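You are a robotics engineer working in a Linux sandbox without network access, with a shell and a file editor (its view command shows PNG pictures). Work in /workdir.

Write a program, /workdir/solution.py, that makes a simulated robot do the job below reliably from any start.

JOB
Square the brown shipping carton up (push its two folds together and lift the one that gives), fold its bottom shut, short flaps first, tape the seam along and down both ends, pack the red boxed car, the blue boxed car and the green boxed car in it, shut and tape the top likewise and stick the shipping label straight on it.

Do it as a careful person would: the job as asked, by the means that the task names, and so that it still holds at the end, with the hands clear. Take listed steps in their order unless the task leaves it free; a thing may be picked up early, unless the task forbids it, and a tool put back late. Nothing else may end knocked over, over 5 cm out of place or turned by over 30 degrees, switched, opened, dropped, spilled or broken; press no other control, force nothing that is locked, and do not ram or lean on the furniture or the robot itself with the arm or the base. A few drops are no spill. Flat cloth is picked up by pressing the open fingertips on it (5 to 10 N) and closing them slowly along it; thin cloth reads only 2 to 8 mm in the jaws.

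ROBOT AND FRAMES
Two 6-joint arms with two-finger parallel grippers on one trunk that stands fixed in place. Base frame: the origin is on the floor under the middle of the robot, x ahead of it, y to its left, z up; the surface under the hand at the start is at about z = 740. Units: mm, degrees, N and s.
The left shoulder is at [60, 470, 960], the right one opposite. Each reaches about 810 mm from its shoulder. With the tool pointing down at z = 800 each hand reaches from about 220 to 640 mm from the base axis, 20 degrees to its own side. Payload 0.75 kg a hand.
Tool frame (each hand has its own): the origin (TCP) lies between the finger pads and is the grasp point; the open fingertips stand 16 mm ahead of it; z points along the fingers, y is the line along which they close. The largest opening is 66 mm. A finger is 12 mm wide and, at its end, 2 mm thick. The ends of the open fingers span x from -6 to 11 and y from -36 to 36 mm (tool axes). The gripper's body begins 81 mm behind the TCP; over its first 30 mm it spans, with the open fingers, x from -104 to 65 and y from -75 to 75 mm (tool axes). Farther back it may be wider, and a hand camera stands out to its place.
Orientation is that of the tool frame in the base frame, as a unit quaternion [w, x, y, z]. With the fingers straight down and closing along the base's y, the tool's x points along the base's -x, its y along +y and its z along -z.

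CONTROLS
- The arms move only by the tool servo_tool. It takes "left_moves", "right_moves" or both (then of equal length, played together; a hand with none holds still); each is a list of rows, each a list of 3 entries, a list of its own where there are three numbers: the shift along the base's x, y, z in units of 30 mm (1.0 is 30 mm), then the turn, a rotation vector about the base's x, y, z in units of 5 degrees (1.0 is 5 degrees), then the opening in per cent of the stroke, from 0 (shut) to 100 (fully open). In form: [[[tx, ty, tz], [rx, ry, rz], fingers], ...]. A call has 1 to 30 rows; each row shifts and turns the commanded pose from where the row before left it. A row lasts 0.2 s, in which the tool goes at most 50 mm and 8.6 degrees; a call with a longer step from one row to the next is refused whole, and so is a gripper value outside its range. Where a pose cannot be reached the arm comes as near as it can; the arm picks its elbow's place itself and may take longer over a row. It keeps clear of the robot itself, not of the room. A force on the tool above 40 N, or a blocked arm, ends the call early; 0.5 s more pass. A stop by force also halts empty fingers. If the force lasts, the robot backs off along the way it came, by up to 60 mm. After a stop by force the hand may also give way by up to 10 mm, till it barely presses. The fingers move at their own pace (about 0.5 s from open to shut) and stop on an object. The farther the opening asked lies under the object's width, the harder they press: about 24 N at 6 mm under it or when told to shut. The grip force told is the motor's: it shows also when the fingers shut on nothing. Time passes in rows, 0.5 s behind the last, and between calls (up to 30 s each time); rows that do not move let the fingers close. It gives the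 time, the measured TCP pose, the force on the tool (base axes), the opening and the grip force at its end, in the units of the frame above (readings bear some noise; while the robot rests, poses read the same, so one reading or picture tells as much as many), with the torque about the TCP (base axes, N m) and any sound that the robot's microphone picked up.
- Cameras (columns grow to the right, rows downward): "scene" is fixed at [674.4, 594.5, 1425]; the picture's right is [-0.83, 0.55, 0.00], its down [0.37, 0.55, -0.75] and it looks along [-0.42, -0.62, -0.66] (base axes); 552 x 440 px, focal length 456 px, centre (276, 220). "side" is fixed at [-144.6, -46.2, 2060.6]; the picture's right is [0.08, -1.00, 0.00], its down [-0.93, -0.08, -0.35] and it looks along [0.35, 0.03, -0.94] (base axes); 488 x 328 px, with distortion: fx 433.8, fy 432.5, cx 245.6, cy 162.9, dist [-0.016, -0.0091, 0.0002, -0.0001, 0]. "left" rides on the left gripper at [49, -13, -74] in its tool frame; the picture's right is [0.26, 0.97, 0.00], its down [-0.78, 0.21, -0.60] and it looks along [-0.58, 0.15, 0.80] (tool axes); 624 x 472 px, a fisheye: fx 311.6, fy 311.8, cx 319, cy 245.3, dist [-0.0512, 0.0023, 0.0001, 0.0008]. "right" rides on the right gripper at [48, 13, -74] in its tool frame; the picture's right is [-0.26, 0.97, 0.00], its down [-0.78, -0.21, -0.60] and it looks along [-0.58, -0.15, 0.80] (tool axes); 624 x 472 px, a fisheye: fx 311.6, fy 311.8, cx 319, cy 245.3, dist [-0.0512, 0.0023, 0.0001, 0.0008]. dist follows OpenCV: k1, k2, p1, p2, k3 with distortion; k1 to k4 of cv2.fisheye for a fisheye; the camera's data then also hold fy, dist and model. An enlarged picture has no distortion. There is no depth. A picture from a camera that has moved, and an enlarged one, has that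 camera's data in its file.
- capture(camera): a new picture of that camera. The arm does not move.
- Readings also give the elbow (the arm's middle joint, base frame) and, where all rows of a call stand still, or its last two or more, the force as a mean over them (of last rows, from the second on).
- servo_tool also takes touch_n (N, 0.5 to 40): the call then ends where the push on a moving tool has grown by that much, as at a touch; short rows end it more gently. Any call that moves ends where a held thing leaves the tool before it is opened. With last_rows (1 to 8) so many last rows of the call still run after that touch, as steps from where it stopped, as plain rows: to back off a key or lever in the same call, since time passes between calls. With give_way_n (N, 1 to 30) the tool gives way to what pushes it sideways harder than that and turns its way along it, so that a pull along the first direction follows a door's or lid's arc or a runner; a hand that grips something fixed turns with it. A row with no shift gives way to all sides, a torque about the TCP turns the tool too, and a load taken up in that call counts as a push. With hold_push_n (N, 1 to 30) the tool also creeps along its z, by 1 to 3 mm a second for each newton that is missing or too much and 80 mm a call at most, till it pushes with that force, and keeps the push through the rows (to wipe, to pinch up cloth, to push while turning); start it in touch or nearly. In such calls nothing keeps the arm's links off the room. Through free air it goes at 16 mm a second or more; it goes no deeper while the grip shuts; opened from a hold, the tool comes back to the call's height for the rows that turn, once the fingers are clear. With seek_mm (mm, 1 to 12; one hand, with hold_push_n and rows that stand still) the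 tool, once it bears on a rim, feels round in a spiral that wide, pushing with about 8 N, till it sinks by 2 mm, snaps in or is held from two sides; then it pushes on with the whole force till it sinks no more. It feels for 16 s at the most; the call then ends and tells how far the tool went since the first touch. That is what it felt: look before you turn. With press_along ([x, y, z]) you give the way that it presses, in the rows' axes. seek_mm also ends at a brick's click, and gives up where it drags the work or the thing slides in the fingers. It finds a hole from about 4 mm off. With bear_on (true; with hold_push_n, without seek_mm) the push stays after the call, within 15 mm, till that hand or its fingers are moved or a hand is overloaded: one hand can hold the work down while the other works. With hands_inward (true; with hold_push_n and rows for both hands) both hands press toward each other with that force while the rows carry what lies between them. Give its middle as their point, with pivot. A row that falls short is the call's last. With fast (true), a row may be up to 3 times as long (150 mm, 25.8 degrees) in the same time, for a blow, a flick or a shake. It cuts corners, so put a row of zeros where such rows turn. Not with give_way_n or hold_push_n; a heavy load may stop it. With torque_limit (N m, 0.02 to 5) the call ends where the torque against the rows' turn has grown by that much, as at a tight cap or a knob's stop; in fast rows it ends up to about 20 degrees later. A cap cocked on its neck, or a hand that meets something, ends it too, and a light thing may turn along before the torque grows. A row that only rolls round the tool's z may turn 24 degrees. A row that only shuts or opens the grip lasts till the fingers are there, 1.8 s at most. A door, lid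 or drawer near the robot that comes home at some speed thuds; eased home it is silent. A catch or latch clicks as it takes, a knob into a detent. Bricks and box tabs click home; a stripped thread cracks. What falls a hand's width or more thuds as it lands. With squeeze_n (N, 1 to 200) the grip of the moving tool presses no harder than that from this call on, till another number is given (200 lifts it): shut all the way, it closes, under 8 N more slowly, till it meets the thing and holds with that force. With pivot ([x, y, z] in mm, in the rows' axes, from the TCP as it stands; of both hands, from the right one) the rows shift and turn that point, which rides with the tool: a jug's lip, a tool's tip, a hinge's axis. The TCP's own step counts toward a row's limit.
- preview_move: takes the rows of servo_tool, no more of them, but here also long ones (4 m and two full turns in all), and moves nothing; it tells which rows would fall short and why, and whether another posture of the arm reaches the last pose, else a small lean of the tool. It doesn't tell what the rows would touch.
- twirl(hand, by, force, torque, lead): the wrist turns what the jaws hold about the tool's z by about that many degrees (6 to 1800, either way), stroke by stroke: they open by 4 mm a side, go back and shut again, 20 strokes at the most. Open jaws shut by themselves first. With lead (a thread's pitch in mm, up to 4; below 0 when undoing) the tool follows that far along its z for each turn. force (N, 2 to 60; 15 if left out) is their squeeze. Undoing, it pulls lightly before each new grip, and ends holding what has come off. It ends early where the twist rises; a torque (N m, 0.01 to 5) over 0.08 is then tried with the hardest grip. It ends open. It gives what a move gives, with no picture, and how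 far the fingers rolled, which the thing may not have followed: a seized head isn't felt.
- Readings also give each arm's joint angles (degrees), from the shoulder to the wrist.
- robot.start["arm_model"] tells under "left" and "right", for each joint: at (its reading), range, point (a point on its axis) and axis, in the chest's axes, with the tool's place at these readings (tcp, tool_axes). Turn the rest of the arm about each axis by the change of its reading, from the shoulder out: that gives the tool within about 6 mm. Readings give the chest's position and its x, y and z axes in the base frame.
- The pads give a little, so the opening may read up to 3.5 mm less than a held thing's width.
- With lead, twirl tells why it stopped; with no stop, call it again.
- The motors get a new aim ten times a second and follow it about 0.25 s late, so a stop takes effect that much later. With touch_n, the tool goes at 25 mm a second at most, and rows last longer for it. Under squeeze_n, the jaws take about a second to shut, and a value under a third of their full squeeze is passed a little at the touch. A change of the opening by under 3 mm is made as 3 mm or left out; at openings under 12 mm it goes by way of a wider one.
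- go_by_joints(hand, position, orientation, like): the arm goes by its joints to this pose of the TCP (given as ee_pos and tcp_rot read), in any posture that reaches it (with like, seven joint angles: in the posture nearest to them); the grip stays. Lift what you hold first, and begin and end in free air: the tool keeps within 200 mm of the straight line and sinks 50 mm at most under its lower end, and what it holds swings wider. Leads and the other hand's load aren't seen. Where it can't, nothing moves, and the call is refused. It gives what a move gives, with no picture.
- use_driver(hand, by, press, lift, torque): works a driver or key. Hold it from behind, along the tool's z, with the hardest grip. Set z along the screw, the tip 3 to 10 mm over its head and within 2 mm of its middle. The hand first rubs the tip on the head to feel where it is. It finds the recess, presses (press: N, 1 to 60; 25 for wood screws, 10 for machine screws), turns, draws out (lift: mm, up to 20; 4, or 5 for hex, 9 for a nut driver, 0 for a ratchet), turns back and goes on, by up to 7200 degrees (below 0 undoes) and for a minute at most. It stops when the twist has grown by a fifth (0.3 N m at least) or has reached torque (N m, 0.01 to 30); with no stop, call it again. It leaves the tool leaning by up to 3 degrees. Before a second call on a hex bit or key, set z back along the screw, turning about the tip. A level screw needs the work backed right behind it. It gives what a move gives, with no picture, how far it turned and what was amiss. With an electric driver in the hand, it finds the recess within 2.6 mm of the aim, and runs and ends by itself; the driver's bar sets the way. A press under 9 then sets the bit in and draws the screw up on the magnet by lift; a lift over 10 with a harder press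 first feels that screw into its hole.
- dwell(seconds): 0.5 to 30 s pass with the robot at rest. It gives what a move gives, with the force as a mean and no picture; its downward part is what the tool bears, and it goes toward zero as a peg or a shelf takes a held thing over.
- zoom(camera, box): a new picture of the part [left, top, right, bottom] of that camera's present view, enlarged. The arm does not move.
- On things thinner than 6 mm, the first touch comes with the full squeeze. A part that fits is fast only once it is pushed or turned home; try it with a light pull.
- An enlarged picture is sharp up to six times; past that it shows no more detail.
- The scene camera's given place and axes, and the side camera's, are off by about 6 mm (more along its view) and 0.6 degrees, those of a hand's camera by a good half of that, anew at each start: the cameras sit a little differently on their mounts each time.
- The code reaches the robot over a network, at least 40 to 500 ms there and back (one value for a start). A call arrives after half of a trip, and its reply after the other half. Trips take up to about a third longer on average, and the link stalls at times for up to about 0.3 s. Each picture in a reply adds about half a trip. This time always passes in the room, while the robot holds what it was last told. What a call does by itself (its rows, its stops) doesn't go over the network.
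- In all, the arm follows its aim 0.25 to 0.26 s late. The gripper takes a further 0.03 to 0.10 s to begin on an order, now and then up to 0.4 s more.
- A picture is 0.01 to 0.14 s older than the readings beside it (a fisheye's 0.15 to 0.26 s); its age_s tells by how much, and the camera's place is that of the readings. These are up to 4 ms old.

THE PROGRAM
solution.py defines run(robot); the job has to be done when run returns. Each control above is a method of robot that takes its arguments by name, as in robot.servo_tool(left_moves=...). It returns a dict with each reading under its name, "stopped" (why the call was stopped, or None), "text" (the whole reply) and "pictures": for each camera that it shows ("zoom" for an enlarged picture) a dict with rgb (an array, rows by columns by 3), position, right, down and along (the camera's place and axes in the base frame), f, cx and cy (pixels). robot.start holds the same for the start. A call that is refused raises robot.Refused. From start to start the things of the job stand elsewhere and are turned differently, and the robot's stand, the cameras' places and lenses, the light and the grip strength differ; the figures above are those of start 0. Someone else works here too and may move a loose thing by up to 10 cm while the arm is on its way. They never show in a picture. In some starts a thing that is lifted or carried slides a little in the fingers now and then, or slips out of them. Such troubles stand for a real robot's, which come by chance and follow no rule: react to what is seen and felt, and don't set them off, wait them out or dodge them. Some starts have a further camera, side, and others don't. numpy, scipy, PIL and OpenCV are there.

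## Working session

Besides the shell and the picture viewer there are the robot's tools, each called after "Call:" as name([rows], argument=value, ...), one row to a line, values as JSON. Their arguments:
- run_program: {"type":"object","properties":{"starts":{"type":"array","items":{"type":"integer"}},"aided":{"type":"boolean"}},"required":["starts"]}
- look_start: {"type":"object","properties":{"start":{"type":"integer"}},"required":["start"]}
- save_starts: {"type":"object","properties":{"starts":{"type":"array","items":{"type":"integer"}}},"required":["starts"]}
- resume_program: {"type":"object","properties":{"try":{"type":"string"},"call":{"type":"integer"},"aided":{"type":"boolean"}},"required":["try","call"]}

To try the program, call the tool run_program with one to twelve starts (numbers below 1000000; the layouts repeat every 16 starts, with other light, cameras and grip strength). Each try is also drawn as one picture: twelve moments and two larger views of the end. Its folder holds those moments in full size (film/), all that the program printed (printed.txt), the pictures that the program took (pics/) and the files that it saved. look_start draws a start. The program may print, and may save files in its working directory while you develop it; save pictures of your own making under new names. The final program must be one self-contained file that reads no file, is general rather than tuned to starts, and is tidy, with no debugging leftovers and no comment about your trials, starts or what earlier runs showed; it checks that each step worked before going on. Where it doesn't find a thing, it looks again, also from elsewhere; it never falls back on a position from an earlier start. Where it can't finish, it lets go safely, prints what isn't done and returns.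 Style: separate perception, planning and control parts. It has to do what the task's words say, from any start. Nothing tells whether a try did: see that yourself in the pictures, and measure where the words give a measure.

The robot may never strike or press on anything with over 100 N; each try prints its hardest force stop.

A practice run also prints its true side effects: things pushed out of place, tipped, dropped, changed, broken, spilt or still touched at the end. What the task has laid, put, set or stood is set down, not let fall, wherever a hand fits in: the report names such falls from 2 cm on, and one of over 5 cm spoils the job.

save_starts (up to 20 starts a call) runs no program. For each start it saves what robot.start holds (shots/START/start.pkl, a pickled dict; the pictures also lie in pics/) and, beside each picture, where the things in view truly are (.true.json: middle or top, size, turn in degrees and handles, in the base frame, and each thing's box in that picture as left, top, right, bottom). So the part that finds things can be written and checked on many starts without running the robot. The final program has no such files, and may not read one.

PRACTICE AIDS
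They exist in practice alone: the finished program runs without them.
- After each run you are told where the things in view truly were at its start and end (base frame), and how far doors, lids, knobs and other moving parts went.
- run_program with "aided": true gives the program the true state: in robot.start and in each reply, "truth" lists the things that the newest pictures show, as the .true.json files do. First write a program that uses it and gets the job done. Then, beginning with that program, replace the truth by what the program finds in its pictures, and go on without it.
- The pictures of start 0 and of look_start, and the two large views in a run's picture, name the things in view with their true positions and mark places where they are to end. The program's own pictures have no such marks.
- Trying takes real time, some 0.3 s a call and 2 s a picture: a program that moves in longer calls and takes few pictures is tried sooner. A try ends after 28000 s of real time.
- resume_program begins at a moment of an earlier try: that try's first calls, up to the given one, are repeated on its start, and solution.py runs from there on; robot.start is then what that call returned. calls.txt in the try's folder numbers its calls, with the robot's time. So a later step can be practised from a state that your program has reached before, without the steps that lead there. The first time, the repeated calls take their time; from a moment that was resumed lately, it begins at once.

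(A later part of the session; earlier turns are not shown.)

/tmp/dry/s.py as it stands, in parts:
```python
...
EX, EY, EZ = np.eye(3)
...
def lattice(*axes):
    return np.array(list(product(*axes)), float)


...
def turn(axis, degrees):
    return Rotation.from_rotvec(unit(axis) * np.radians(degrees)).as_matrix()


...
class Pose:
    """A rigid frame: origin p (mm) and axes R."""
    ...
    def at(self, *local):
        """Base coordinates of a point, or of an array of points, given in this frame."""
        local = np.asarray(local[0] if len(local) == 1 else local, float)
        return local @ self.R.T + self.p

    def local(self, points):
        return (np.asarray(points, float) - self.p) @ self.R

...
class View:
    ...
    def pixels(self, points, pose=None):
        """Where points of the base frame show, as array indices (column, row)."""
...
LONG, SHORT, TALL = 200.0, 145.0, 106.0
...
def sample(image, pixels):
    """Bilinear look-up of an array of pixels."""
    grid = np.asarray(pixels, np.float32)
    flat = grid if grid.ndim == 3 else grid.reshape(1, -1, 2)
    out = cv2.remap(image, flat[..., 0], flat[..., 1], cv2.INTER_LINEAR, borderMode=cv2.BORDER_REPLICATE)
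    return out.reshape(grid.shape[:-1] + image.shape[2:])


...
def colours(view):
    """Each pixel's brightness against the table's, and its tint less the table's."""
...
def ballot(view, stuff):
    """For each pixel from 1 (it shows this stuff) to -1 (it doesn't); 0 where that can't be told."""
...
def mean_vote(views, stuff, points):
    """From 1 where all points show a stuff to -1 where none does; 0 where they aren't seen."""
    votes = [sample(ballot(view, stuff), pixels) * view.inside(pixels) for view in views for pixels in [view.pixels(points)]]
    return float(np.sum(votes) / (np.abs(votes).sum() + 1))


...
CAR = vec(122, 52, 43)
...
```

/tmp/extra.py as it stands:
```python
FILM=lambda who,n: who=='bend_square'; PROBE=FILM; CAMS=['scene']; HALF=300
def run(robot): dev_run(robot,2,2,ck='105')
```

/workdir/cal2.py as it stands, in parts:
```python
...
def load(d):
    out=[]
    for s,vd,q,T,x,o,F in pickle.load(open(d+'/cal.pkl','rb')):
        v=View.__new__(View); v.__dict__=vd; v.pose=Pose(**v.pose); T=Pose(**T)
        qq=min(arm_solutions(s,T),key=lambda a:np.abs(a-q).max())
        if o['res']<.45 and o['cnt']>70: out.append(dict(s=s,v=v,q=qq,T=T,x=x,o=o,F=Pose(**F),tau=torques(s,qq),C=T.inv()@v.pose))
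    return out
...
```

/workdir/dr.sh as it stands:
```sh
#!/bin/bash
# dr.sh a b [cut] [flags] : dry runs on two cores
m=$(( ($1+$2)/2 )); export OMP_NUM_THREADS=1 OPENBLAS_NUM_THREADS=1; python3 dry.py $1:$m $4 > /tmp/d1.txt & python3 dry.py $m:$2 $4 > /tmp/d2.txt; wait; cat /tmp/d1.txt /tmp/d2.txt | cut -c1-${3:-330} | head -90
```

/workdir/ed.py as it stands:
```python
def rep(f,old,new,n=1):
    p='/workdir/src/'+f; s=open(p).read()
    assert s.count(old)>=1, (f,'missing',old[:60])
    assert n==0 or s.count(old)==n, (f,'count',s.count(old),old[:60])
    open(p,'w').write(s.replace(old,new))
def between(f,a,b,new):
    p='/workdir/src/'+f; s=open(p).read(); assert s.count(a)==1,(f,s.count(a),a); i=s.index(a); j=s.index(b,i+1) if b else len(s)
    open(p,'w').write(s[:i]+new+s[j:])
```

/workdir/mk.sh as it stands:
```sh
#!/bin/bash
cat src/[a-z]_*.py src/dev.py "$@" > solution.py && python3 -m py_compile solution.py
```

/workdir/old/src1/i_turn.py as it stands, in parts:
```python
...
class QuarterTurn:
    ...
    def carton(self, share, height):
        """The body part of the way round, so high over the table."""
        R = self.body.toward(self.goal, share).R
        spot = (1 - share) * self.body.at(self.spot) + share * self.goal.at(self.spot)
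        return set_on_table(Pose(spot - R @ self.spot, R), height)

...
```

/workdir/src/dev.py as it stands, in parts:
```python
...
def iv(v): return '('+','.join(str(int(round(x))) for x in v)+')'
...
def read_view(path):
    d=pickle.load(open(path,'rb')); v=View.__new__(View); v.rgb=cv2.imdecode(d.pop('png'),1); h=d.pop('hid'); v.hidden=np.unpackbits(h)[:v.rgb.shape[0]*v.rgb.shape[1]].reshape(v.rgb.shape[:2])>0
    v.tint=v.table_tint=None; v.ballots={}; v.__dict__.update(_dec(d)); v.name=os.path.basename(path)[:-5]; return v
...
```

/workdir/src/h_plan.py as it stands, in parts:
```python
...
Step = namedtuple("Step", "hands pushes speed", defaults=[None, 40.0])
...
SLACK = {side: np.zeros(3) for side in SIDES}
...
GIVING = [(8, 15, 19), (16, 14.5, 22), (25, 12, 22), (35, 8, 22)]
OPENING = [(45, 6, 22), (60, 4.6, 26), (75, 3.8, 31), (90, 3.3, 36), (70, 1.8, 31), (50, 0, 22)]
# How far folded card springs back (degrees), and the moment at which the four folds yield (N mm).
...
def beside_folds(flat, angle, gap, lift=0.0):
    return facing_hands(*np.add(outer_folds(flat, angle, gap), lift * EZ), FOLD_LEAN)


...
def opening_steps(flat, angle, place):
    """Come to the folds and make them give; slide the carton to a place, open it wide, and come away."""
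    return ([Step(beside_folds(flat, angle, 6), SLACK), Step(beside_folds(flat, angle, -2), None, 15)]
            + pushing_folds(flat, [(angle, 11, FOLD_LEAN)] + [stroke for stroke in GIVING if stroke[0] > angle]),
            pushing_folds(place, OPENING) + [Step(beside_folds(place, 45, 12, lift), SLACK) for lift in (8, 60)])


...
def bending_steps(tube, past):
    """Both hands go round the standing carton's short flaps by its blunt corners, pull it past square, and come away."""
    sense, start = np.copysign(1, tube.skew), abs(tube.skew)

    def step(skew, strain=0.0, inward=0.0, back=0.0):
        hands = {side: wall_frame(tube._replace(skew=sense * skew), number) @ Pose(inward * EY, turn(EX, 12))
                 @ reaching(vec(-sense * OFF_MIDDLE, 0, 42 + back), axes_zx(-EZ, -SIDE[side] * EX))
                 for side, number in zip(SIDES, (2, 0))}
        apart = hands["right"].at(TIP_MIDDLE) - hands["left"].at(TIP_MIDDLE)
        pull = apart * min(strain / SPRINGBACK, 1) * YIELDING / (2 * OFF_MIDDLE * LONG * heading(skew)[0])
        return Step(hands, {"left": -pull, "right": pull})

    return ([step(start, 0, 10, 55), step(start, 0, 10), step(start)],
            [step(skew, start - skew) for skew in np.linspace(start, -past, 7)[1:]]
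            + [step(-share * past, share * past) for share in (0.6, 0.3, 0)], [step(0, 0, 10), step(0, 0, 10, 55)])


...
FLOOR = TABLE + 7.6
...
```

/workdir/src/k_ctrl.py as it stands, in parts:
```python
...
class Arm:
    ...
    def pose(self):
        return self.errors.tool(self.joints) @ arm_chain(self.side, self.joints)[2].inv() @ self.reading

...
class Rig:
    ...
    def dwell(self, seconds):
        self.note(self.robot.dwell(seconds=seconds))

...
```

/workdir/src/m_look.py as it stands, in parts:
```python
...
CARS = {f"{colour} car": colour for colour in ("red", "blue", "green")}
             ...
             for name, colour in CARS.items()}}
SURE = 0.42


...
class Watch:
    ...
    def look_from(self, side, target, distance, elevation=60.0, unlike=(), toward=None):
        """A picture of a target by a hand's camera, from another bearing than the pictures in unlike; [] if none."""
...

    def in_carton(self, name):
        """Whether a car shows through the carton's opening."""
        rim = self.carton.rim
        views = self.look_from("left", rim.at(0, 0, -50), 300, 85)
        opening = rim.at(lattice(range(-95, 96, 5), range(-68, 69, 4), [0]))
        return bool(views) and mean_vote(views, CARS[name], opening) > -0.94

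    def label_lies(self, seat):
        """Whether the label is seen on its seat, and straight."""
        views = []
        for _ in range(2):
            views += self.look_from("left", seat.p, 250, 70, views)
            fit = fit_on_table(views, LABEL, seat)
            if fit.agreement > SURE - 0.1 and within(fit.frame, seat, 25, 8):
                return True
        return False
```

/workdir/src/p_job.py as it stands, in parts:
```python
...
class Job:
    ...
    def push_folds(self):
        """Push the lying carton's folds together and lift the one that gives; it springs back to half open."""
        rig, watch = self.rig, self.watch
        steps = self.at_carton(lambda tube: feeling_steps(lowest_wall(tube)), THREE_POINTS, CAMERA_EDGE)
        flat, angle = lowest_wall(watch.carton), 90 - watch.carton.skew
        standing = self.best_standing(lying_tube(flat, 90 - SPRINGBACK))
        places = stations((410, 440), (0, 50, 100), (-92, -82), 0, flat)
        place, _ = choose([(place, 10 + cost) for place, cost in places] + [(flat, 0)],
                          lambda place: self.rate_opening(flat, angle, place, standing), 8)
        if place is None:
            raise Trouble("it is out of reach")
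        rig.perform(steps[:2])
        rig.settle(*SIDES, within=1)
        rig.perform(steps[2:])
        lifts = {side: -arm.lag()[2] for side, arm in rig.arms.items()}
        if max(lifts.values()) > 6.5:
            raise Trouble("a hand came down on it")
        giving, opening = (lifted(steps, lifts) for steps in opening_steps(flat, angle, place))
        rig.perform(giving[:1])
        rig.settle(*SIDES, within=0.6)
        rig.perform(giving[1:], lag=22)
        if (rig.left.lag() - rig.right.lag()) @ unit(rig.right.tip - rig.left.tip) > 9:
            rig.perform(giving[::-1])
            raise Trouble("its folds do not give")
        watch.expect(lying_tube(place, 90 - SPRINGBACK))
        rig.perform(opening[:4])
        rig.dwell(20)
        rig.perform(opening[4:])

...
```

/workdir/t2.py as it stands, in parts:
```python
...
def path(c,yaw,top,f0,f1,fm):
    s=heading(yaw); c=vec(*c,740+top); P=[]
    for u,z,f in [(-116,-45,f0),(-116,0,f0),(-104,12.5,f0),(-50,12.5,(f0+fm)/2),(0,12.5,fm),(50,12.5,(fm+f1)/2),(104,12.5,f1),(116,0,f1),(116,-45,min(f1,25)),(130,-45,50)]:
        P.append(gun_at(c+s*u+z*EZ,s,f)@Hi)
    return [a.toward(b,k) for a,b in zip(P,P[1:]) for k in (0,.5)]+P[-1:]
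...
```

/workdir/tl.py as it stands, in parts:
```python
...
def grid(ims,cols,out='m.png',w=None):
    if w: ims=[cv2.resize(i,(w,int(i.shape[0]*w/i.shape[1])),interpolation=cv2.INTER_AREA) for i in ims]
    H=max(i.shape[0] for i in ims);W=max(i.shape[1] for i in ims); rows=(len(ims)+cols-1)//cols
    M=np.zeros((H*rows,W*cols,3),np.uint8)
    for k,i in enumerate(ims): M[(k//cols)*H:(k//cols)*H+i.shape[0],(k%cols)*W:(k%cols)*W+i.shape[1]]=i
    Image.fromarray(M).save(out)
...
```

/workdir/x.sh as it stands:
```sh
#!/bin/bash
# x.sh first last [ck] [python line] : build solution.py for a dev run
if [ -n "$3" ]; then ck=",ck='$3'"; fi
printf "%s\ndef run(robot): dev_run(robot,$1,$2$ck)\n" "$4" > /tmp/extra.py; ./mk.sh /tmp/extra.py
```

View /workdir/m.png

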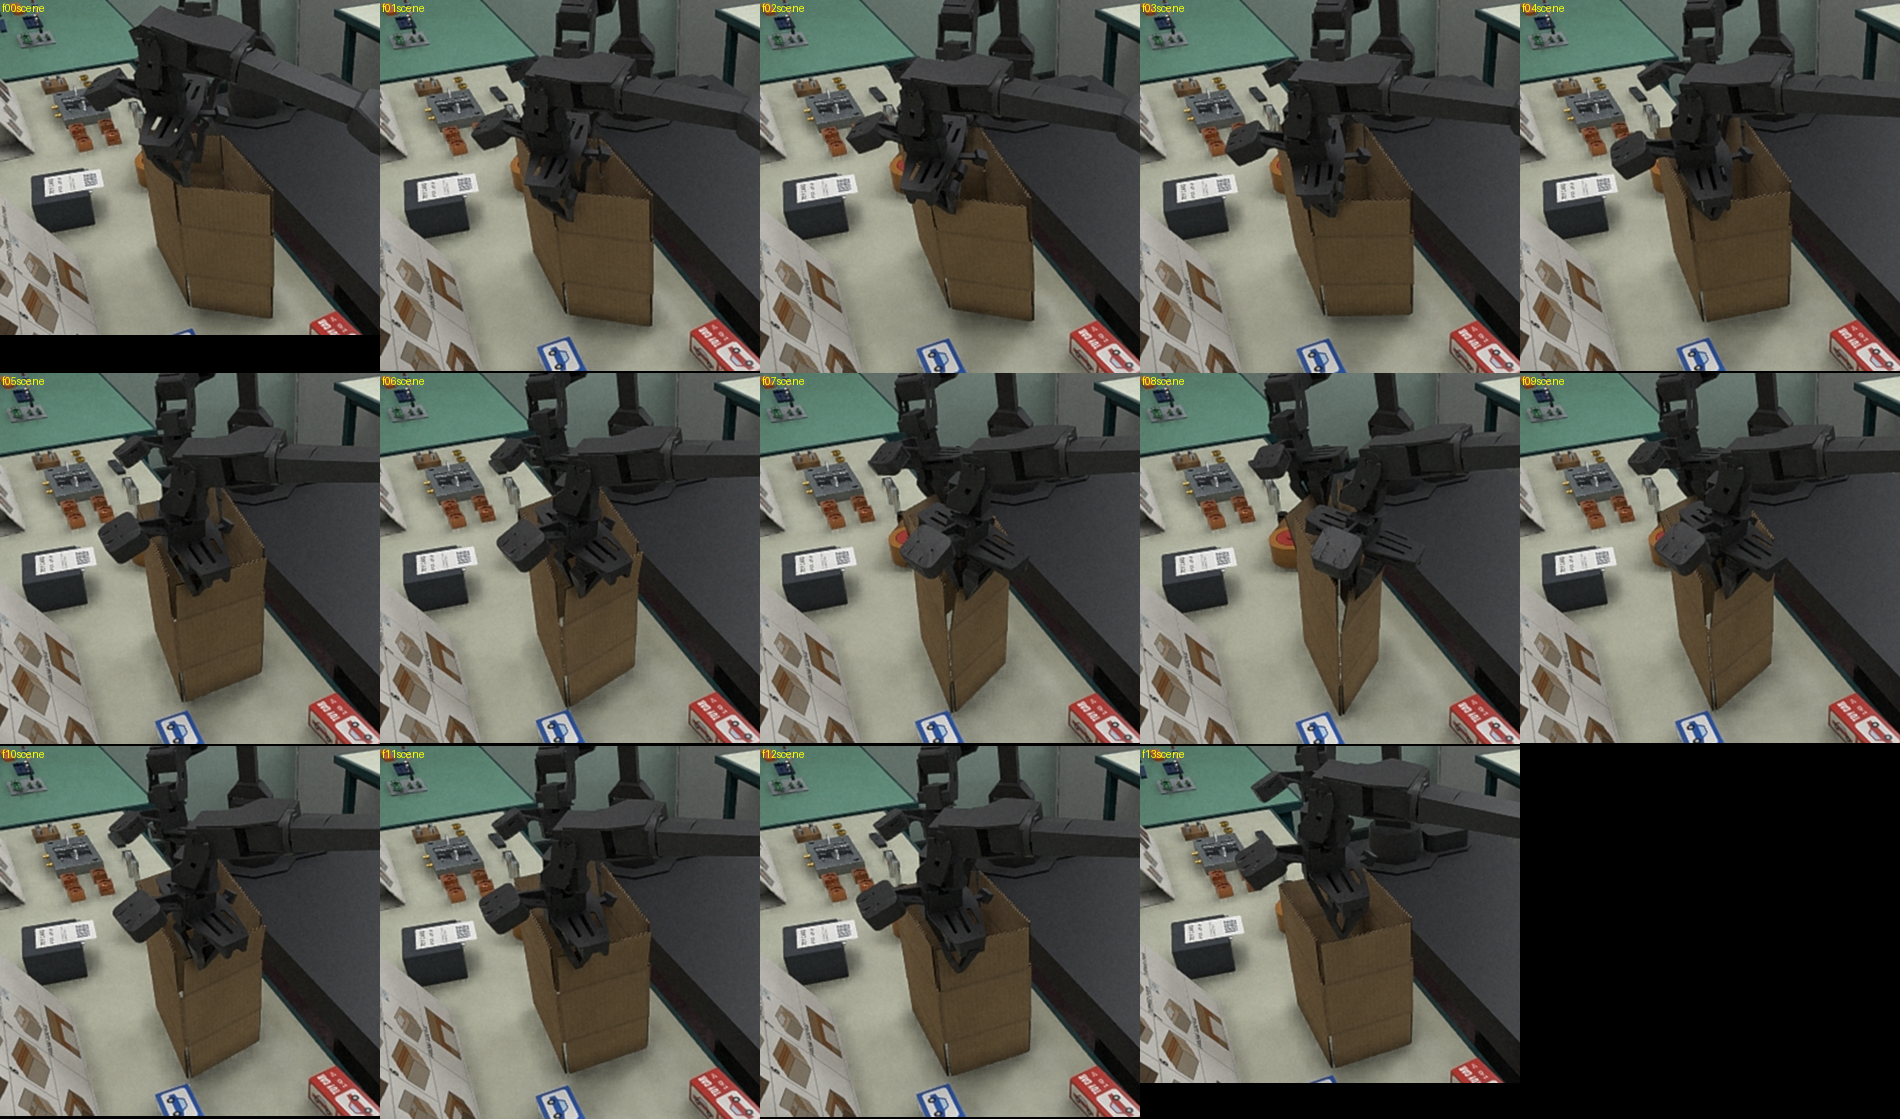

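```bash
cd /workdir && cat > /tmp/e.py <<'E'
from ed import *
rep('h_plan.py','@ Pose(inward * EY, turn(EX, 12))','@ Pose(inward * EY, turn(EX, 9))')
rep('h_plan.py','[step(start, 0, 10, 55), step(start, 0, 10), step(start)]','[step(start, 0, 7, 55), step(start, 0, 7), step(start)]')
rep('h_plan.py','[step(0, 0, 10), step(0, 0, 10, 55)]','[step(0, 0, 7), step(0, 0, 7, 55)]')
E
python3 /tmp/e.py; grep -n "STAGE [789]" -A14 runs/091_start10/log.txt | cut -c1-220 | tail -52; ls runs/091_start10/*.view | tail -32 | xargs -n1 basename | tr '\n' ' '; cat tl.py; sed -n 1,110p src/c_perc.py
```

```text
103:STAGE 7 packing the red car call 315 clock 677.7 cpu 76
104-  chose best_place (405,10,848)-115 20
105-  fit carton_stayed card 0318r (382,16,848)-7 d [1.8 1.3 0.2] a0.86 
106-   do slide 2253 #319 (-2,0,-1)
107-   grip right 0 2.4
108-   do slide 2257 #324 (-1,-1,-1) (0,0,-1) (0,-1,-2) (0,-2,-2)
109-   grip right 40 40.2
110-   do slide 2260 #328 (-1,0,3)
111-  carton 0330l,0332r (407,10,848)-115 d (2,0,0) (0,-13,0,-19) skew-1 a0.85 | bbf=90 btf=-19.7 fbf=90.1 ftf=-19.1 lbf=89.7 lw=89.5 rbf=89.7 err(2,0) 0
112-  chose best_place (407,10,848)-115 20
113-  fit find red 0335l (354,310,762)109 d [ 0.5  0.6 -0. ] a0.74 err(-1,0,0) 0 tilt0
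114-  fit stayed red 0337l (353,309,762)109 d [-0.4 -1.2 -0.2] a0.92 err(-2,-1,0) 0 tilt0
115-   do reach_for 2087 #338 (0,0,-1)
116-   do reach_for 2089 #339 (1,0,0)
117-   grip left 34 50.1
--
126:STAGE 8 packing the blue car call 358 clock 762.7 cpu 83
127-  chose best_place (407,10,848)-115 20
128-  fit find blue 0361l (464,304,762)88 d [ 0.9  0.4 -0.1] a0.58 err(-2,1,0) 0 tilt0
129-  fit stayed blue 0364l (464,304,762)88 d [-0.2 -0.6  0.2] a0.92 err(-2,0,0) 0 tilt0
130-   do reach_for 2087 #365 (0,0,0)
131-   do reach_for 2089 #366 (0,0,1)
132-   grip left 34 50.1
133-   do lift 2100 #368 (1,0,2)
134-  fit in_hand blue 0369l (464,302,861)87 d [-2.   1.2  0. ] a0.91 err(-2,-1,1) -0 tilt0
135-  fit carton_stayed card 0373r (407,13,848)-116 d [-0.1  2.5 -1.2] a0.58 
136-   do stow_car 2507 #374 (0,0,-5)
137-  fit in_hand blue 0378l (381,-45,850)155 d [0.1 1.1 0.7] a0.66 err(1,0,0) 1 tilt31
138-   do stow_car 2510 #379 (1,0,0)
139-   grip left 66.0 66.0
140-   do stow_car 2513 #382 (-1,1,1) (0,0,0)
141:STAGE 9 packing the green car call 385 clock 813.6 cpu 86
142-  chose best_place (407,10,848)-115 20
143-  fit find green 0388l (655,255,762)37 d [0.8 0.5 0.1] a0.91 err(-1,3,0) -0 tilt0
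144-  chose best_grip None -inf
145-  rated best_grip G(-33,0,19)(-5,0,-9) -inf
146-  rated best_grip G(33,0,19)(5,0,-9) -inf
147-  fit stayed green 0391l (655,254,762)37 d [-0.2 -1.1 -0. ] a0.88 err(-1,2,0) -0 tilt0
148-   do reach_for 2087 #392 (1,0,2)
149-   do reach_for 2089 #396 (0,-1,-2)
150-   grip left 34 50.1
151-   do lift 2100 #399 (1,0,3)
152-  chose shift_car (570,280,762)37 20
153-   do set_down 2107 #403 (3,0,0)
154-   do set_down 2111 #405 (3,0,2)
155-  fit stayed green 0409l (568,280,762)38 d [-1.9  0.4  0.3] a0.92 err(-2,2,0) -0 tilt0
v0471left.view v0474right.view v0476right.view v0478scene.view v0479side.view v0481left.view v0483left.view v0489left.view v0491left.view v0493left.view v0495left.view v0497left.view v0499left.view v0502right.view v0504right.view v0506scene.view v0507side.view v0509left.view v0511left.view v0517left.view v0519left.view v0521left.view v0523left.view v0525left.view v0527left.view v0530right.view v0532right.view v0534scene.view v0535side.view v0537left.view v0539left.view v0545left.view import sys,glob,os,json
exec(''.join(open(f).read() for f in sorted(glob.glob('/workdir/src/[a-z]_*.py')))+open('/workdir/src/dev.py').read())
def rectify(v, frame, xr, yr, scale=2):
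    xs=np.arange(xr[0],xr[1],1/scale); ys=np.arange(yr[1],yr[0],-1/scale)
    X,Y=np.meshgrid(xs,ys); P=frame.at(np.stack([X,Y,0*X],-1))
    px=v.pixels(P).astype(np.float32)
    return cv2.remap(v.rgb,px[...,0],px[...,1],cv2.INTER_CUBIC)
def grid(ims,cols,out='m.png',w=None):
    if w: ims=[cv2.resize(i,(w,int(i.shape[0]*w/i.shape[1])),interpolation=cv2.INTER_AREA) for i in ims]
    H=max(i.shape[0] for i in ims);W=max(i.shape[1] for i in ims); rows=(len(ims)+cols-1)//cols
    M=np.zeros((H*rows,W*cols,3),np.uint8)
    for k,i in enumerate(ims): M[(k//cols)*H:(k//cols)*H+i.shape[0],(k%cols)*W:(k%cols)*W+i.shape[1]]=i
    Image.fromarray(M).save(out)
def ruled(v,F,xr,yr,scale,step=10,gamma=1):
    im=rectify(v,F,xr,yr,scale); im=(255*(im/255)**gamma).astype(np.uint8); o=im.copy()
    for x in range(int(np.ceil(xr[0]/step))*step,xr[1],step):
        X=int((x-xr[0])*scale); cv2.line(o,(X,0),(X,9999),(255,0,0) if x==0 else (0,255,255),1)
    for y in range(int(np.ceil(yr[0]/step))*step,yr[1],step):
        Y=int((yr[1]-y)*scale); cv2.line(o,(0,Y),(9999,Y),(255,0,0) if y==0 else (0,255,255),1)
    im=cv2.addWeighted(im,.75,o,.25,0)
    for x in range(int(np.ceil(xr[0]/step/2))*step*2,xr[1],step*2): cv2.putText(im,str(x),(int((x-xr[0])*scale),10),0,.35,(255,255,0))
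    for y in range(int(np.ceil(yr[0]/step/2))*step*2,yr[1],step*2): cv2.putText(im,str(y),(0,int((yr[1]-y)*scale)),0,.35,(255,255,0))
    return im
def last(): return sorted(glob.glob('/workdir/runs/*'))[-1]+'/'
def layout(d):
    L=pickle.load(open(d+'/layout.pkl','rb')); L['C']=_dec(L['C']); L['V']={os.path.basename(f)[:-5]:read_view(f) for f in sorted(glob.glob(d+'/*.view'))}
    W={}
    for n,v in L['V'].items():
        if v.table_tint is None: v.table_tint=W[v.camera]=W[v.camera] if v.camera in W else table_tint(v)
    return L
def tpose(t): return Pose(t['centre'],rot_z(t['yaw']))
def tgun(t):
    c,h=vec(*t['centre']),vec(*t['handles'][0]); R=rot_z(t['yaw']); return Pose((c+h)/2-R@vec(-47,8.5,29),R)

def overlay(v,shape,frame,bal=None,crop=True,size=300):
    im=v.rgb.copy() if bal is None else cv2.cvtColor((127+127*ballot(v,bal)).astype(np.uint8),cv2.COLOR_GRAY2RGB); K=3
    im=cv2.resize(im,None,fx=K,fy=K,interpolation=cv2.INTER_CUBIC); A=[]
    for part in shape:
        for px in v.pixels(frame.at(part.rings)): cv2.polylines(im,[np.int32((px+.5)*K)],True,(255,0,255),1,cv2.LINE_AA); A.append(px)
    if crop:
        A=np.concatenate(A).clip(0,v.size); c=(A.min(0)+A.max(0))/2; h=max(np.ptp(A,axis=0).max()/2+15,30)
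        im=cv2.getRectSubPix(im,(int(2*h*K),)*2,tuple(map(float,c*K))); im=cv2.resize(im,(size,size),interpolation=cv2.INTER_AREA)
    return im


# ---------------------------------------------------------------- perception: colours and edges

TABLE = 740.0
LONG, SHORT, TALL = 200.0, 145.0, 106.0
LONG_FLAP, SHORT_FLAP = 73.0, 70.0
USUAL_TABLE = vec(-0.02, -0.11)
# Each stuff's tint against the table's: its direction, the strengths at which it begins and is sure, its scatter.
STUFFS = {"card": (-42, 0.09, 0.19, 0.55), "tape": (-52, 0.33, 0.45, 0.35), "red": (3, 0.17, 0.4, 0.45),
          "blue": (124, 0.25, 0.45, 0.35), "green": (-153, 0.22, 0.42, 0.3), "paper": (90, 0.025, 0.075, 0.6),
          "dark": (105, 0.03, 0.1, 0.7)}
PRINTED = ("red", "blue", "green", "paper")


def sample(image, pixels):
    """Bilinear look-up of an array of pixels."""
    grid = np.asarray(pixels, np.float32)
    flat = grid if grid.ndim == 3 else grid.reshape(1, -1, 2)
    out = cv2.remap(image, flat[..., 0], flat[..., 1], cv2.INTER_LINEAR, borderMode=cv2.BORDER_REPLICATE)
    return out.reshape(grid.shape[:-1] + image.shape[2:])


def tint_of(rgb):
    """Red and blue against green, as logarithms."""
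    return np.log((rgb[..., ::2] + 8) / (rgb[..., 1:2] + 8))


def table_tint(view):
    """The tint in which a camera shows the bare table."""
    rgb, seen = plan_view(view, cv2.blur(view.rgb.astype(np.float32), (3, 3)), Pose((0, 0, TABLE)),
                          np.arange(260, 640, 5.0), np.arange(-520, 520, 5.0))
    light = rgb[seen].max(1)
    tints = tint_of(rgb[seen])[(light > 0.6 * np.percentile(light, 90)) & (light < 253)]
    likely = np.exp(-((tints - USUAL_TABLE) ** 2).sum(1) / (2 * 0.12 ** 2))
    near = cdist(tints[::len(tints) // 300 + 1], tints) < 0.03
    return np.median(tints[near[(near @ likely).argmax()]], axis=0)


def colours(view):
    """Each pixel's brightness against the table's, and its tint less the table's."""
    if view.tint is None:
        rgb = cv2.GaussianBlur(view.rgb.astype(np.float32), (0, 0), 0.7)
        view.tint = (tint_of(rgb) - view.table_tint).astype(np.float32)
        light = rgb.max(-1)
        bare = light[(np.linalg.norm(view.tint, axis=-1) < 0.05) & (light > 70)]
        view.light = light / np.float32(np.median(bare) if len(bare) > 2000 else 200)
    return view.light, view.tint


def ramp(values, low, high):
    return np.clip((values - low) / (high - low), 0, 1)


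def ballot(view, stuff):
    """For each pixel from 1 (it shows this stuff) to -1 (it doesn't); 0 where that can't be told."""
    if stuff not in view.ballots:
        light, tint = colours(view)
        direction, faint, full, spread = STUFFS[stuff]
        along = tint @ heading(direction)[:2].astype(np.float32)
        across = np.abs(tint @ heading(direction + 90)[:2].astype(np.float32))
        share = ramp(along, faint, full) * ramp(spread * along + 0.03 - across, -0.04, 0.04)
        if stuff == "paper":
            share *= ramp(light, 0.6, 0.8)
        if stuff == "dark":
            share *= ramp(light, 0.85, 0.65)
        if stuff in PRINTED:
            share = np.maximum(share, ndimage.binary_erosion(ndimage.binary_fill_holes(share > 0.5), iterations=2))
        view.ballots[stuff] = ((2 * share - 1) * ramp(light, 0.06, 0.16) * ~view.hidden).astype(np.float32)
    return view.ballots[stuff]


def plan_view(view, image, frame, xs, ys):
    """An image resampled onto the x-y plane of a frame (rows along x), and where the camera sees it."""
    X, Y = np.meshgrid(xs, ys, indexing="ij")
    points = frame.at(np.stack([X, Y, 0 * X], -1))
    pixels = view.pixels(points)
    seen = view.inside(pixels) & (view.pose.local(points)[..., 2] > 0) & (sample(np.float32(view.hidden), pixels) == 0)
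    return sample(image, pixels), seen


def edge_normals(view, pose, points, tangents, outward):
    """Pixels of edge points and the outward normals of the edges in the picture."""
    pixels = view.pixels(points, pose)
    along = view.pixels(points + tangents, pose) - pixels
    normals = np.stack([along[:, 1], -along[:, 0]], -1)
    normals /= np.maximum(np.linalg.norm(normals, axis=1, keepdims=True), 1e-9)
    sign = ((view.pixels(points + outward, pose) - pixels) * normals).sum(1)
    return pixels, normals * np.where(sign < 0, -1, 1)[:, None]


def find_card_edges(view, pixels, normals, reach):
    """Where card ends against a light ground, searched along the normals."""
    light, tint = colours(view)
    warmth = tint[..., 0] - tint[..., 1]
    steps = np.arange(-reach - 4, reach + 4.01, 0.5)
    probes = pixels[:, None] + normals[:, None] * steps[None, :, None]
    warm, bright = sample(warmth, probes), sample(light, probes)
    fall = (warm[:, 4:-12] - warm[:, 12:-4]) * (bright[:, 16:] > 0.7 * bright[:, :-16])
    rows, best = np.arange(len(pixels)), fall.argmax(1)
    window = warm[rows[:, None], best[:, None] + np.arange(17)]
    level = (window[:, :8].max(1) + window[:, -1]) / 2
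    above = window - level[:, None]
    crossing = (above[:, :-1] >= 0) & (above[:, 1:] < 0)
    k = np.where(crossing, np.abs(np.arange(16) - 7.5), 99).argmin(1)
    share = above[rows, k] / np.maximum(above[rows, k] - above[rows, k + 1], 1e-6)
    found = pixels + normals * (steps[best + k] + 0.5 * share)[:, None]
    good = (crossing.any(1) & (fall[rows, best] > 0.13) & (best > 0) & (best < fall.shape[1] - 1)
            & (window[:, :8].max(1) > 0.18) & view.inside(found, 6))
    return found, good
```

```bash
cd /workdir && sed -n 156,172p runs/091_start10/log.txt | cut -c1-200; cat > /tmp/t.py <<'E'
from tl import *
fs=sorted(glob.glob('runs/091_start10/v0[34]*left.view'))
def enc(v): return v
ims=[]
for f_ in fs:
    n=int(os.path.basename(f_)[1:5])
    if not 350<n<440: continue
    d=pickle.load(open(f_,'rb')); c=d['extra']['carton']
    if len(c)==4: d['extra']['carton']=c+(0.0,); pickle.dump(d,open('/tmp/x.view','wb')); v=read_view('/tmp/x.view')
    else: v=read_view(f_)
    rim=v.extra['carton'].rim
    if np.linalg.norm((v.pose.p-rim.p)[:2])>60: continue
    opening = rim.at(lattice(range(-95, 96, 5), range(-68, 69, 4), [0]))
    print(n,iv(rim.local(v.pose.p)),['%.2f'%mean_vote([v],k,opening) for k in ('red','blue','green')])
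    ims+=[v.rgb]+[np.stack([(127+127*ballot(v,k)).astype(np.uint8) for k in ('red','green','blue')],-1)]
grid(ims[:8],4,w=460)
E
python3 /tmp/t.py
```

```text
   do reach_for 2087 #410 (-1,-1,0)
   do reach_for 2089 #413 (1,-2,-2)
   grip left 34 50.1
   do lift 2100 #416 (0,-1,3)
  fit in_hand green 0417l (570,282,860)-142 d [-1.3  0.3 -1. ] a0.68 err(0,4,1) 2 tilt1
  fit carton_stayed card 0421r (407,13,848)-117 d [-0.3  2.9 -1.4] a0.61 
   do stow_car 2507 #422 (1,1,-4)
  fit in_hand green 0426l (409,11,839)155 d [-0.8  0.7 -1.1] a0.71 err(2,0,1) 1 tilt1
   do stow_car 2510 #427 (0,0,-2)
   grip left 57.1 57.0
   do stow_car 2513 #430 (1,1,2) (0,0,1)
  chose best_place (407,10,848)-115 20
  fit find green 0435l (536,478,762)4 d [-32.7 198.1 -33.7] a0.00 err(131,468,-4) 30 tilt0
  spot green (555,395,762)70
  fit find green 0435l (556,458,762)68 d [ 1.3 62.8 -2.2] a0.00 err(151,447,-4) -86 tilt0
  fit find green 0435l,0437l (768,313,762)27 d [199.4  33.2 -10.6] a0.00 err(363,303,-4) 53 tilt0
  spot green (545,145,762)140
351 (-18,-48,46) ['0.67', '-1.00', '-1.00']
357 (20,-20,251) ['-0.64', '-1.00', '-1.00']
384 (-7,-27,251) ['-0.65', '-0.86', '-1.00']
426 (12,-47,52) ['-1.00', '-0.90', '-0.04']
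432 (4,-27,252) ['-0.67', '-0.87', '-0.96']
```

View /workdir/m.png

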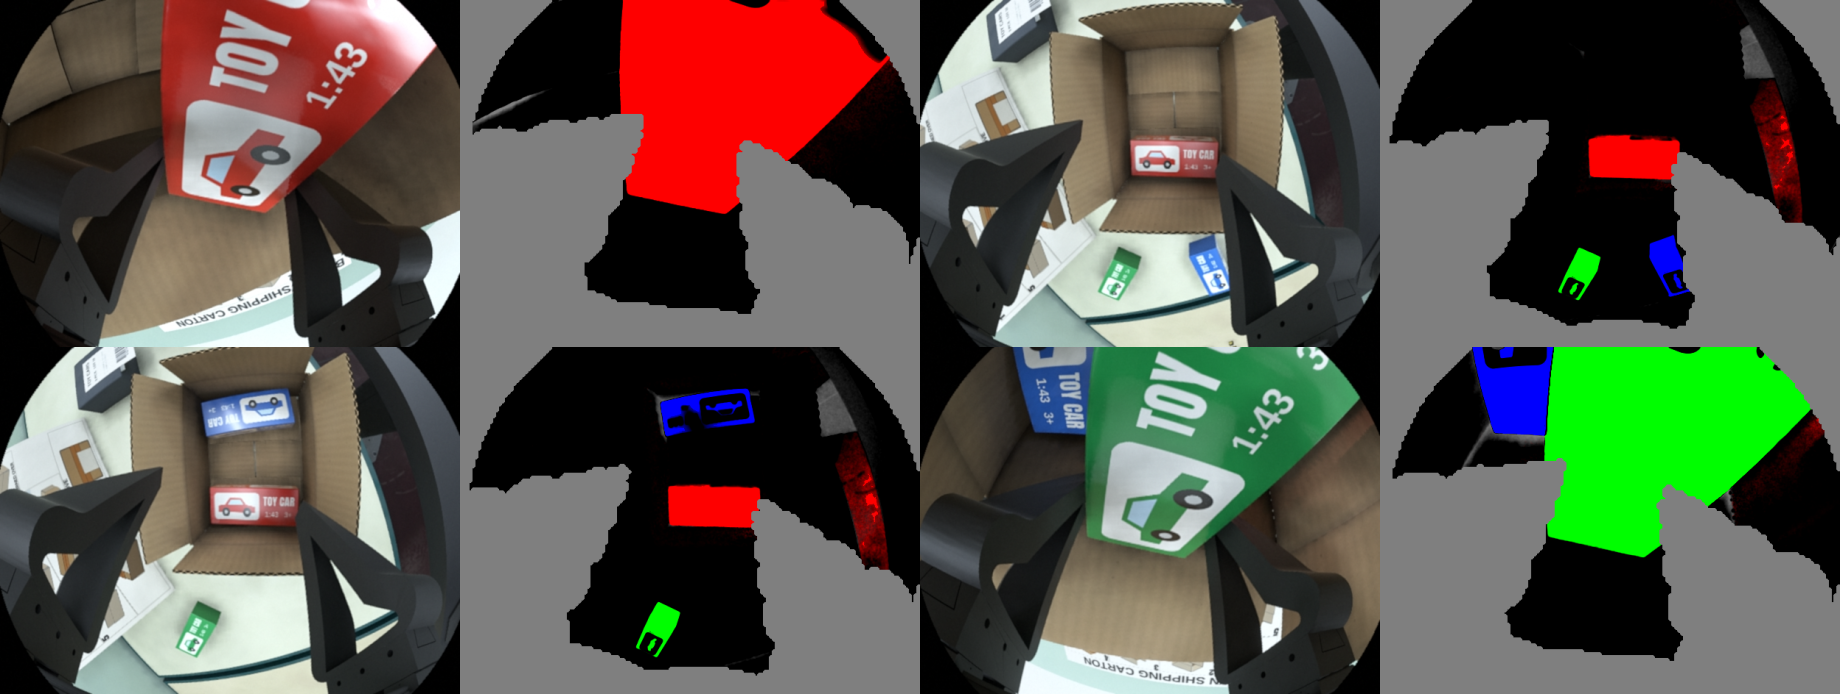

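```bash
cd /workdir && cat > /tmp/t.py <<'E'
from tl import *
def rv(f_):
    d=pickle.load(open(f_,'rb')); c=d['extra']['carton']
    if len(c)==4: d['extra']['carton']=c+(0.0,)
    pickle.dump(d,open('/tmp/x.view','wb')); return read_view('/tmp/x.view')
ims=[]
for n in (357,384,432):
    v=rv(f'runs/091_start10/v0{n}left.view'); rim=v.extra['carton'].rim
    light,tint=colours(v)
    for y in (-61,0,61):
        P=rim.at(lattice(range(y-18,y+19,3),range(-50,51,3),[-58])); t=sample(tint,v.pixels(P)); s=np.linalg.norm(t,axis=1); 
        print(n,y,'median',np.median(t,0).round(2).tolist(),'r p20',np.percentile(t[:,0],[10,30]).round(2).tolist(),'b p80',np.percentile(t[:,1],[70,90]).round(2).tolist())
    ims+=[v.rgb,np.stack([np.clip(127+250*tint[...,0],0,255),127+0*light,np.clip(127+250*tint[...,1],0,255)],-1).astype(np.uint8)]
grid(ims[2:],4,w=460)
E
python3 /tmp/t.py
```

```text
357 -61 median [0.3100000023841858, 0.07000000029802322] r p20 [0.02, 0.11] b p80 [0.07, 0.08]
357 0 median [0.18000000715255737, -0.15000000596046448] r p20 [0.17, 0.18] b p80 [-0.15, -0.14]
357 61 median [0.18000000715255737, -0.15000000596046448] r p20 [0.17, 0.17] b p80 [-0.15, -0.14]
384 -61 median [0.25, 0.07000000029802322] r p20 [0.02, 0.08] b p80 [0.08, 0.09]
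384 0 median [0.18000000715255737, -0.14000000059604645] r p20 [0.17, 0.17] b p80 [-0.14, -0.13]
384 61 median [-0.07999999821186066, 0.25] r p20 [-0.23, -0.12] b p80 [0.34, 0.45]
432 -61 median [0.25, 0.07000000029802322] r p20 [0.02, 0.09] b p80 [0.08, 0.09]
432 0 median [-0.03999999910593033, 0.03999999910593033] r p20 [-0.2, -0.11] b p80 [0.05, 0.06]
432 61 median [-0.07000000029802322, 0.2199999988079071] r p20 [-0.19, -0.11] b p80 [0.31, 0.42]
```

View /workdir/m.png

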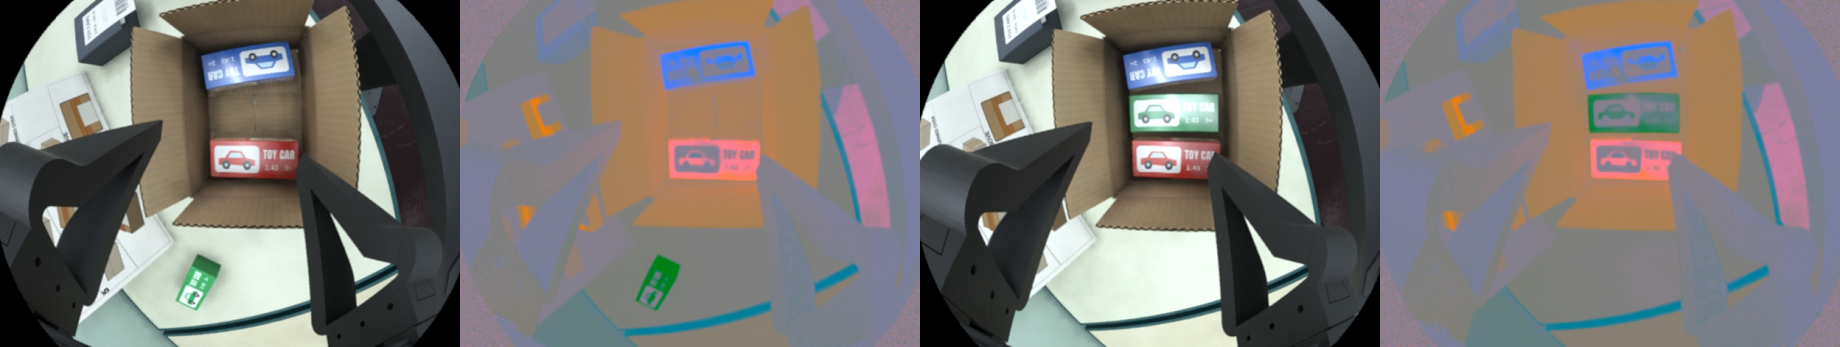

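```bash
cd /workdir && cat > /tmp/e.py <<'E'
from ed import *
between('m_look.py','    def in_carton(self, name):','    def label_lies','''    def in_carton(self, name):
        """Whether a car's colour shows in the carton or, as glare may pale it, enough of the floor is covered."""
        rim = self.carton.rim
        views = self.look_from("left", rim.at(0, 0, -50), 300, 85)
        floor = rim.at(lattice(range(-95, 96, 5), range(-68, 69, 4), [FLOOR + CAR[2] - rim.p[2]]))
        cars = (1 - mean_vote(views, "card", floor)) / 2 * LONG * SHORT / (CAR[0] * CAR[1])
        return bool(views) and (mean_vote(views, CARS[name], floor) > -0.9 or cars > list(CARS).index(name) + 0.75)

''')
E
python3 /tmp/e.py; cat > /tmp/t.py <<'E'
from tl import *
def rv(f_):
    d=pickle.load(open(f_,'rb')); c=d['extra']['carton']
    if len(c)==4: d['extra']['carton']=c+(0.0,)
    pickle.dump(d,open('/tmp/x.view','wb')); return read_view('/tmp/x.view')
for n in (357,384,432):
    v=rv(f'runs/091_start10/v0{n}left.view'); rim=v.extra['carton'].rim; views=[v]
    floor = rim.at(lattice(range(-95, 96, 5), range(-68, 69, 4), [FLOOR + CAR[2] - rim.p[2]]))
    print(n,(1 - mean_vote(views, "card", floor)) / 2 * LONG * SHORT / (CAR[0] * CAR[1]),[round(mean_vote(views,k,floor),2) for k in ('red','blue','green')])
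E
python3 /tmp/t.py; LAST=3 ./dr.sh 0 16 260 -c
```

```text
357 1.1544230418728398 [-0.46, -1.0, -1.0]
384 2.510573970997168 [-0.48, -0.78, -1.0]
432 3.893951092662306 [-0.53, -0.79, -0.94]
0 266s cpu19 (295,-335,740)-70:4 (407,40,749)-98:-1 [[105.:-40.:::0.]:10]:5 (407,40,749)-98:2 (417,112,740)-98:3 [(380,45,920)-92:left:35:10]:3 (380,45,920)-92:20 
   rated make_room (295,-335,740)-70 32 24 23 4 
   tight set_down right 4 2 feeder label step0.5 (58,20,123,-30,63,-32) 
   rated drag_flat_carton (407,40,749)-98 -1 3 4 3 5 
   rated best_drag [[105. -40.   0.] 10] 29 5 
   tight drag_flat_carton right 5 6 joint step9.0 (54,35,89,2,47,172) 
   rated drag_flat_carton (407,40,749)-98 4 5 2 
   tight push_folds left 5 5 blue car box step2.0 (27,33,106,25,38,89) 
   tight push_folds right 5 5 feeder label step2.0 (42,32,109,22,29,122) 
   rated push_folds (417,112,740)-98 4 5 3 
   rated best_raising [(380,45,920)-92 left 35 10] 3 3 
   tight stand_up left 3 4 elbow step10.0 (46,46,24,7,102,-44)
1 267s cpu16 (365,-335,740)-50:20 (407,-20,749)-106:14 (427,50,740)-106:8 [(355,10,920)-92:right:55:25]:20 (355,10,920)-92:20
2 263s cpu16 (365,-335,740)-50:20 (407,70,749)-82:13 (407,70,749)-82:14 (397,142,740)-82:8 [(380,45,920)-92:left:55:25]:20 (380,45,920)-92:20
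3 243s cpu18 (380,-399,740)-74:20 (385,-50,749)-82:11 (385,-50,749)-82:12 (375,22,740)-82:8 [(330,-25,920)-92:right:55:10]:17 (330,-25,920)-92:20
4 261s cpu15 (400,-335,740)-50:20 (429,-20,749)-98:14 (439,52,740)-98:8 [(355,10,920)-92:left:35:25]:20 (355,10,920)-92:20
5 238s cpu21 (376,-446,740)-80:20 (451,-50,749)-106:-5 (451,-50,749)-106:-4 (471,20,740)-106:-4 [(355,-25,920)-80:right:35:25]:20 (355,-25,920)-80:20 
   rated drag_flat_carton (451,-50,749)-106 10 -5 23 20 20 
   rated drag_flat_carton (451,-50,749)-106 -4 24 20 
   tight push_folds left 2 2 blue car box step2.0 (32,50,71,19,55,96) 
   rated push_folds (471,20,740)-106 -4 24 20 
   WARN push_folds left blue car box 2 
   WARN push_folds left green car box -0
6 262s cpu19 (365,-335,740)-50:20 (385,10,749)-90:4 (385,82,740)-90:5 [(355,10,920)-92:right:55:25]:11 (355,10,920)-92:20 
   rated drag_flat_carton (385,10,749)-90 21 4 15 12 20 
   rated drag_flat_carton (385,10,749)-90 4 16 11 
   rated push_folds (385,82,740)-90 5 16 11
7 234s cpu13 (299,-399,740)-68:5 (451,-80,749)-98:14 (461,-8,740)-98:8 [(355,10,920)-92:left:35:25]:20 (355,10,920)-92:18 (355,10,920)-92:20
8 269s cpu18 (365,-335,740)-50:20 (473,10,749)-98:-4 (483,82,740)-98:-3 [(355,10,920)-92:right:35:25]:20 (355,10,920)-92:20 
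   rated drag_flat_carton (473,10,749)-98 -4 -4 6 20 20 
   rated drag_flat_carton (473,10,749)-98 -4 7 20 
   tight push_folds left -3 -2 blue car box step2.0 (26,43,86,21,48,95) 
   rated push_folds (483,82,740)-98 -3 8 20 
   WARN push_folds left blue car box -2
9 258s cpu24 (365,-335,740)-50:20 (429,-20,749)-90:1 (429,52,740)-90:2 [(355,10,920)-92:left:45:25]:20 (355,10,920)-92:20 
   rated drag_flat_carton (429,-20,749)-90 36 1 10 20 20 
   rated drag_flat_carton (429,-20,749)-90 1 11 20 
   rated push_folds (429,52,740)-90 2 11 20 
   WARN push_folds left blue car box 2
10 267s cpu19 (365,-335,740)-50:19 (473,-20,749)-106:7 (473,-20,749)-106:8 (493,50,740)-106:8 [(355,10,920)-92:right:35:25]:20 (355,10,920)-92:20
11 258s cpu16 (365,-335,740)-50:20 (473,-50,749)-82:14 (463,22,740)-82:8 [(355,10,920)-92:left:35:25]:20 (355,10,920)-92:20
12 238s cpu12 (365,-370,740)-30:7 (365,-77,749)-97:9 (374,-5,740)-97:8 [(355,10,920)-92:left:55:25]:8 (355,10,920)-92:20
13 261s cpu15 (365,-335,740)-50:20 (429,100,749)-106:2 (449,170,740)-106:3 [(380,45,920)-92:left:35:10]:2 (380,45,920)-92:20 
   rated drag_flat_carton (429,100,749)-106 10 12 8 2 20 
   rated drag_flat_carton (429,100,749)-106 13 9 2 
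   rated push_folds (449,170,740)-106 13 10 3 
   rated best_raising [(380,45,920)-92 left 35 10] 29 2 
   tight stand_up left 2 4 elbow step10.0 (46,46,24,7,102,-44) 
   WARN stand_up left arm -2
14 212s cpu14 (293,-317,740)-73:4 (347,40,749)-101:1 (361,111,740)-101:3 [(380,45,920)-92:left:55:25]:7 (380,45,920)-92:20 
   rated make_room (293,-317,740)-73 112 76 4 7 
   rated drag_flat_carton (347,40,749)-101 4 1 7 
   tight push_folds right 1 3 gun handle step2.0 (50,27,120,23,20,131) 
   rated push_folds (361,111,740)-101 5 3 7 
   WARN push_folds right gun handle 3
15 264s cpu17 (435,-335,740)-110:20 (385,-20,749)-82:5 (385,-20,749)-82:6 (375,52,740)-82:6 [(355,10,920)-92:right:55:25]:14 (355,10,920)-92:20 
   rated drag_flat_carton (385,-20,749)-82 6 5 10 9 20
```

```bash
cd /workdir && cat > /tmp/e.py <<'E'
from ed import *
rep('m_look.py','''        cars = (1 - mean_vote(views, "card", floor)) / 2 * LONG * SHORT / (CAR[0] * CAR[1])
        return bool(views) and (mean_vote(views, CARS[name], floor) > -0.9 or cars > list(CARS).index(name) + 0.75)''','''        cars = (1 - mean_vote(views, "card", floor)) / 2 / FLOOR_PER_CAR
        return bool(views) and (mean_vote(views, CARS[name], floor) > -0.9 or cars > list(CARS).index(name) + 0.5)''')
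rep('m_look.py','SURE = 0.42\n','SURE, FLOOR_PER_CAR = 0.42, 0.28\n')
rep('h_plan.py','OPENING = [(45, 6, 22), (60, 4.6, 26), (75, 3.8, 31), (90, 3.3, 36), (70, 1.8, 31), (50, 0, 22)]','OPENING = [(45, 6, 22), (60, 4.6, 25), (73, 3.9, 28), (85, 3.4, 31), (66, 1.8, 27), (46, 0, 22)]')
rep('h_plan.py','[Step(beside_folds(place, 45, 12, lift), SLACK) for lift in (8, 60)]','[Step(beside_folds(place, 41, 12, lift), SLACK) for lift in (8, 60)]')
rep('h_plan.py','@ Pose(inward * EY, turn(EX, 9))','@ Pose(inward * EY, turn(EX, 11))')
rep('p_job.py','rig.dwell(20)','rig.dwell(30)')
E
python3 /tmp/e.py; LAST=3 ./dr.sh 0 16 200 | head -60
```

```text
0 271s cpu22  
   rated make_room (295,-335,740)-70 32 24 23 4 
   tight set_down right 4 2 feeder label step0.5 (58,20,123,-30,63,-32) 
   rated drag_flat_carton (407,40,749)-98 -1 3 4 3 5 
   rated best_drag [[105. -40.   0.] 10] 29 5 
   tight drag_flat_carton right 5 6 joint step9.0 (54,35,89,2,47,172) 
   rated drag_flat_carton (407,40,749)-98 4 5 2 
   tight push_folds left 5 5 blue car box step2.0 (27,33,106,25,38,89) 
   tight push_folds right 5 5 feeder label step2.0 (42,32,109,22,29,122) 
   rated push_folds (417,112,740)-98 4 5 3 
   rated best_raising [(380,45,920)-92 left 35 10] 3 3 
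   tight stand_up left 3 4 elbow step10.0 (46,46,24,7,102,-44)
1 276s cpu13 
2 268s cpu14 
3 252s cpu14 
4 250s cpu9 
5 242s cpu17  
   rated drag_flat_carton (451,-80,749)-98 2 -0 14 20 20 
   rated drag_flat_carton (451,-80,749)-98 0 14 20 
   rated push_folds (461,-8,740)-98 1 15 20 
   WARN push_folds left blue car box 1
6 272s cpu14 
7 246s cpu13 
8 271s cpu18  
   rated drag_flat_carton (385,-20,749)-74 20 10 3 9 20 
   rated drag_flat_carton (385,-20,749)-74 11 4 8 
   tight push_folds right 4 4 feeder label step2.0 (29,36,100,24,42,86) 
   rated push_folds (365,50,740)-74 11 4 8
9 268s cpu18 
10 277s cpu16 
11 273s cpu12 
12 248s cpu10 
13 266s cpu13  
   rated drag_flat_carton (429,100,749)-106 10 12 19 2 20 
   rated drag_flat_carton (429,100,749)-106 13 20 2 
   rated push_folds (449,170,740)-106 13 20 3 
   rated best_raising [(380,45,920)-92 left 35 10] 29 2 
   tight stand_up left 2 4 elbow step10.0 (46,46,24,7,102,-44) 
   WARN stand_up left arm -2
14 217s cpu11  
   rated make_room (293,-317,740)-73 112 76 4 7 
   rated drag_flat_carton (347,40,749)-101 10 1 7 
   tight push_folds right 1 3 gun handle step2.0 (50,27,120,23,20,131) 
   rated push_folds (361,111,740)-101 10 3 7 
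   WARN push_folds right gun handle 3
15 267s cpu17 
```

```bash
cd /workdir && ./x.sh 0 99
```

```text
(no output)
```

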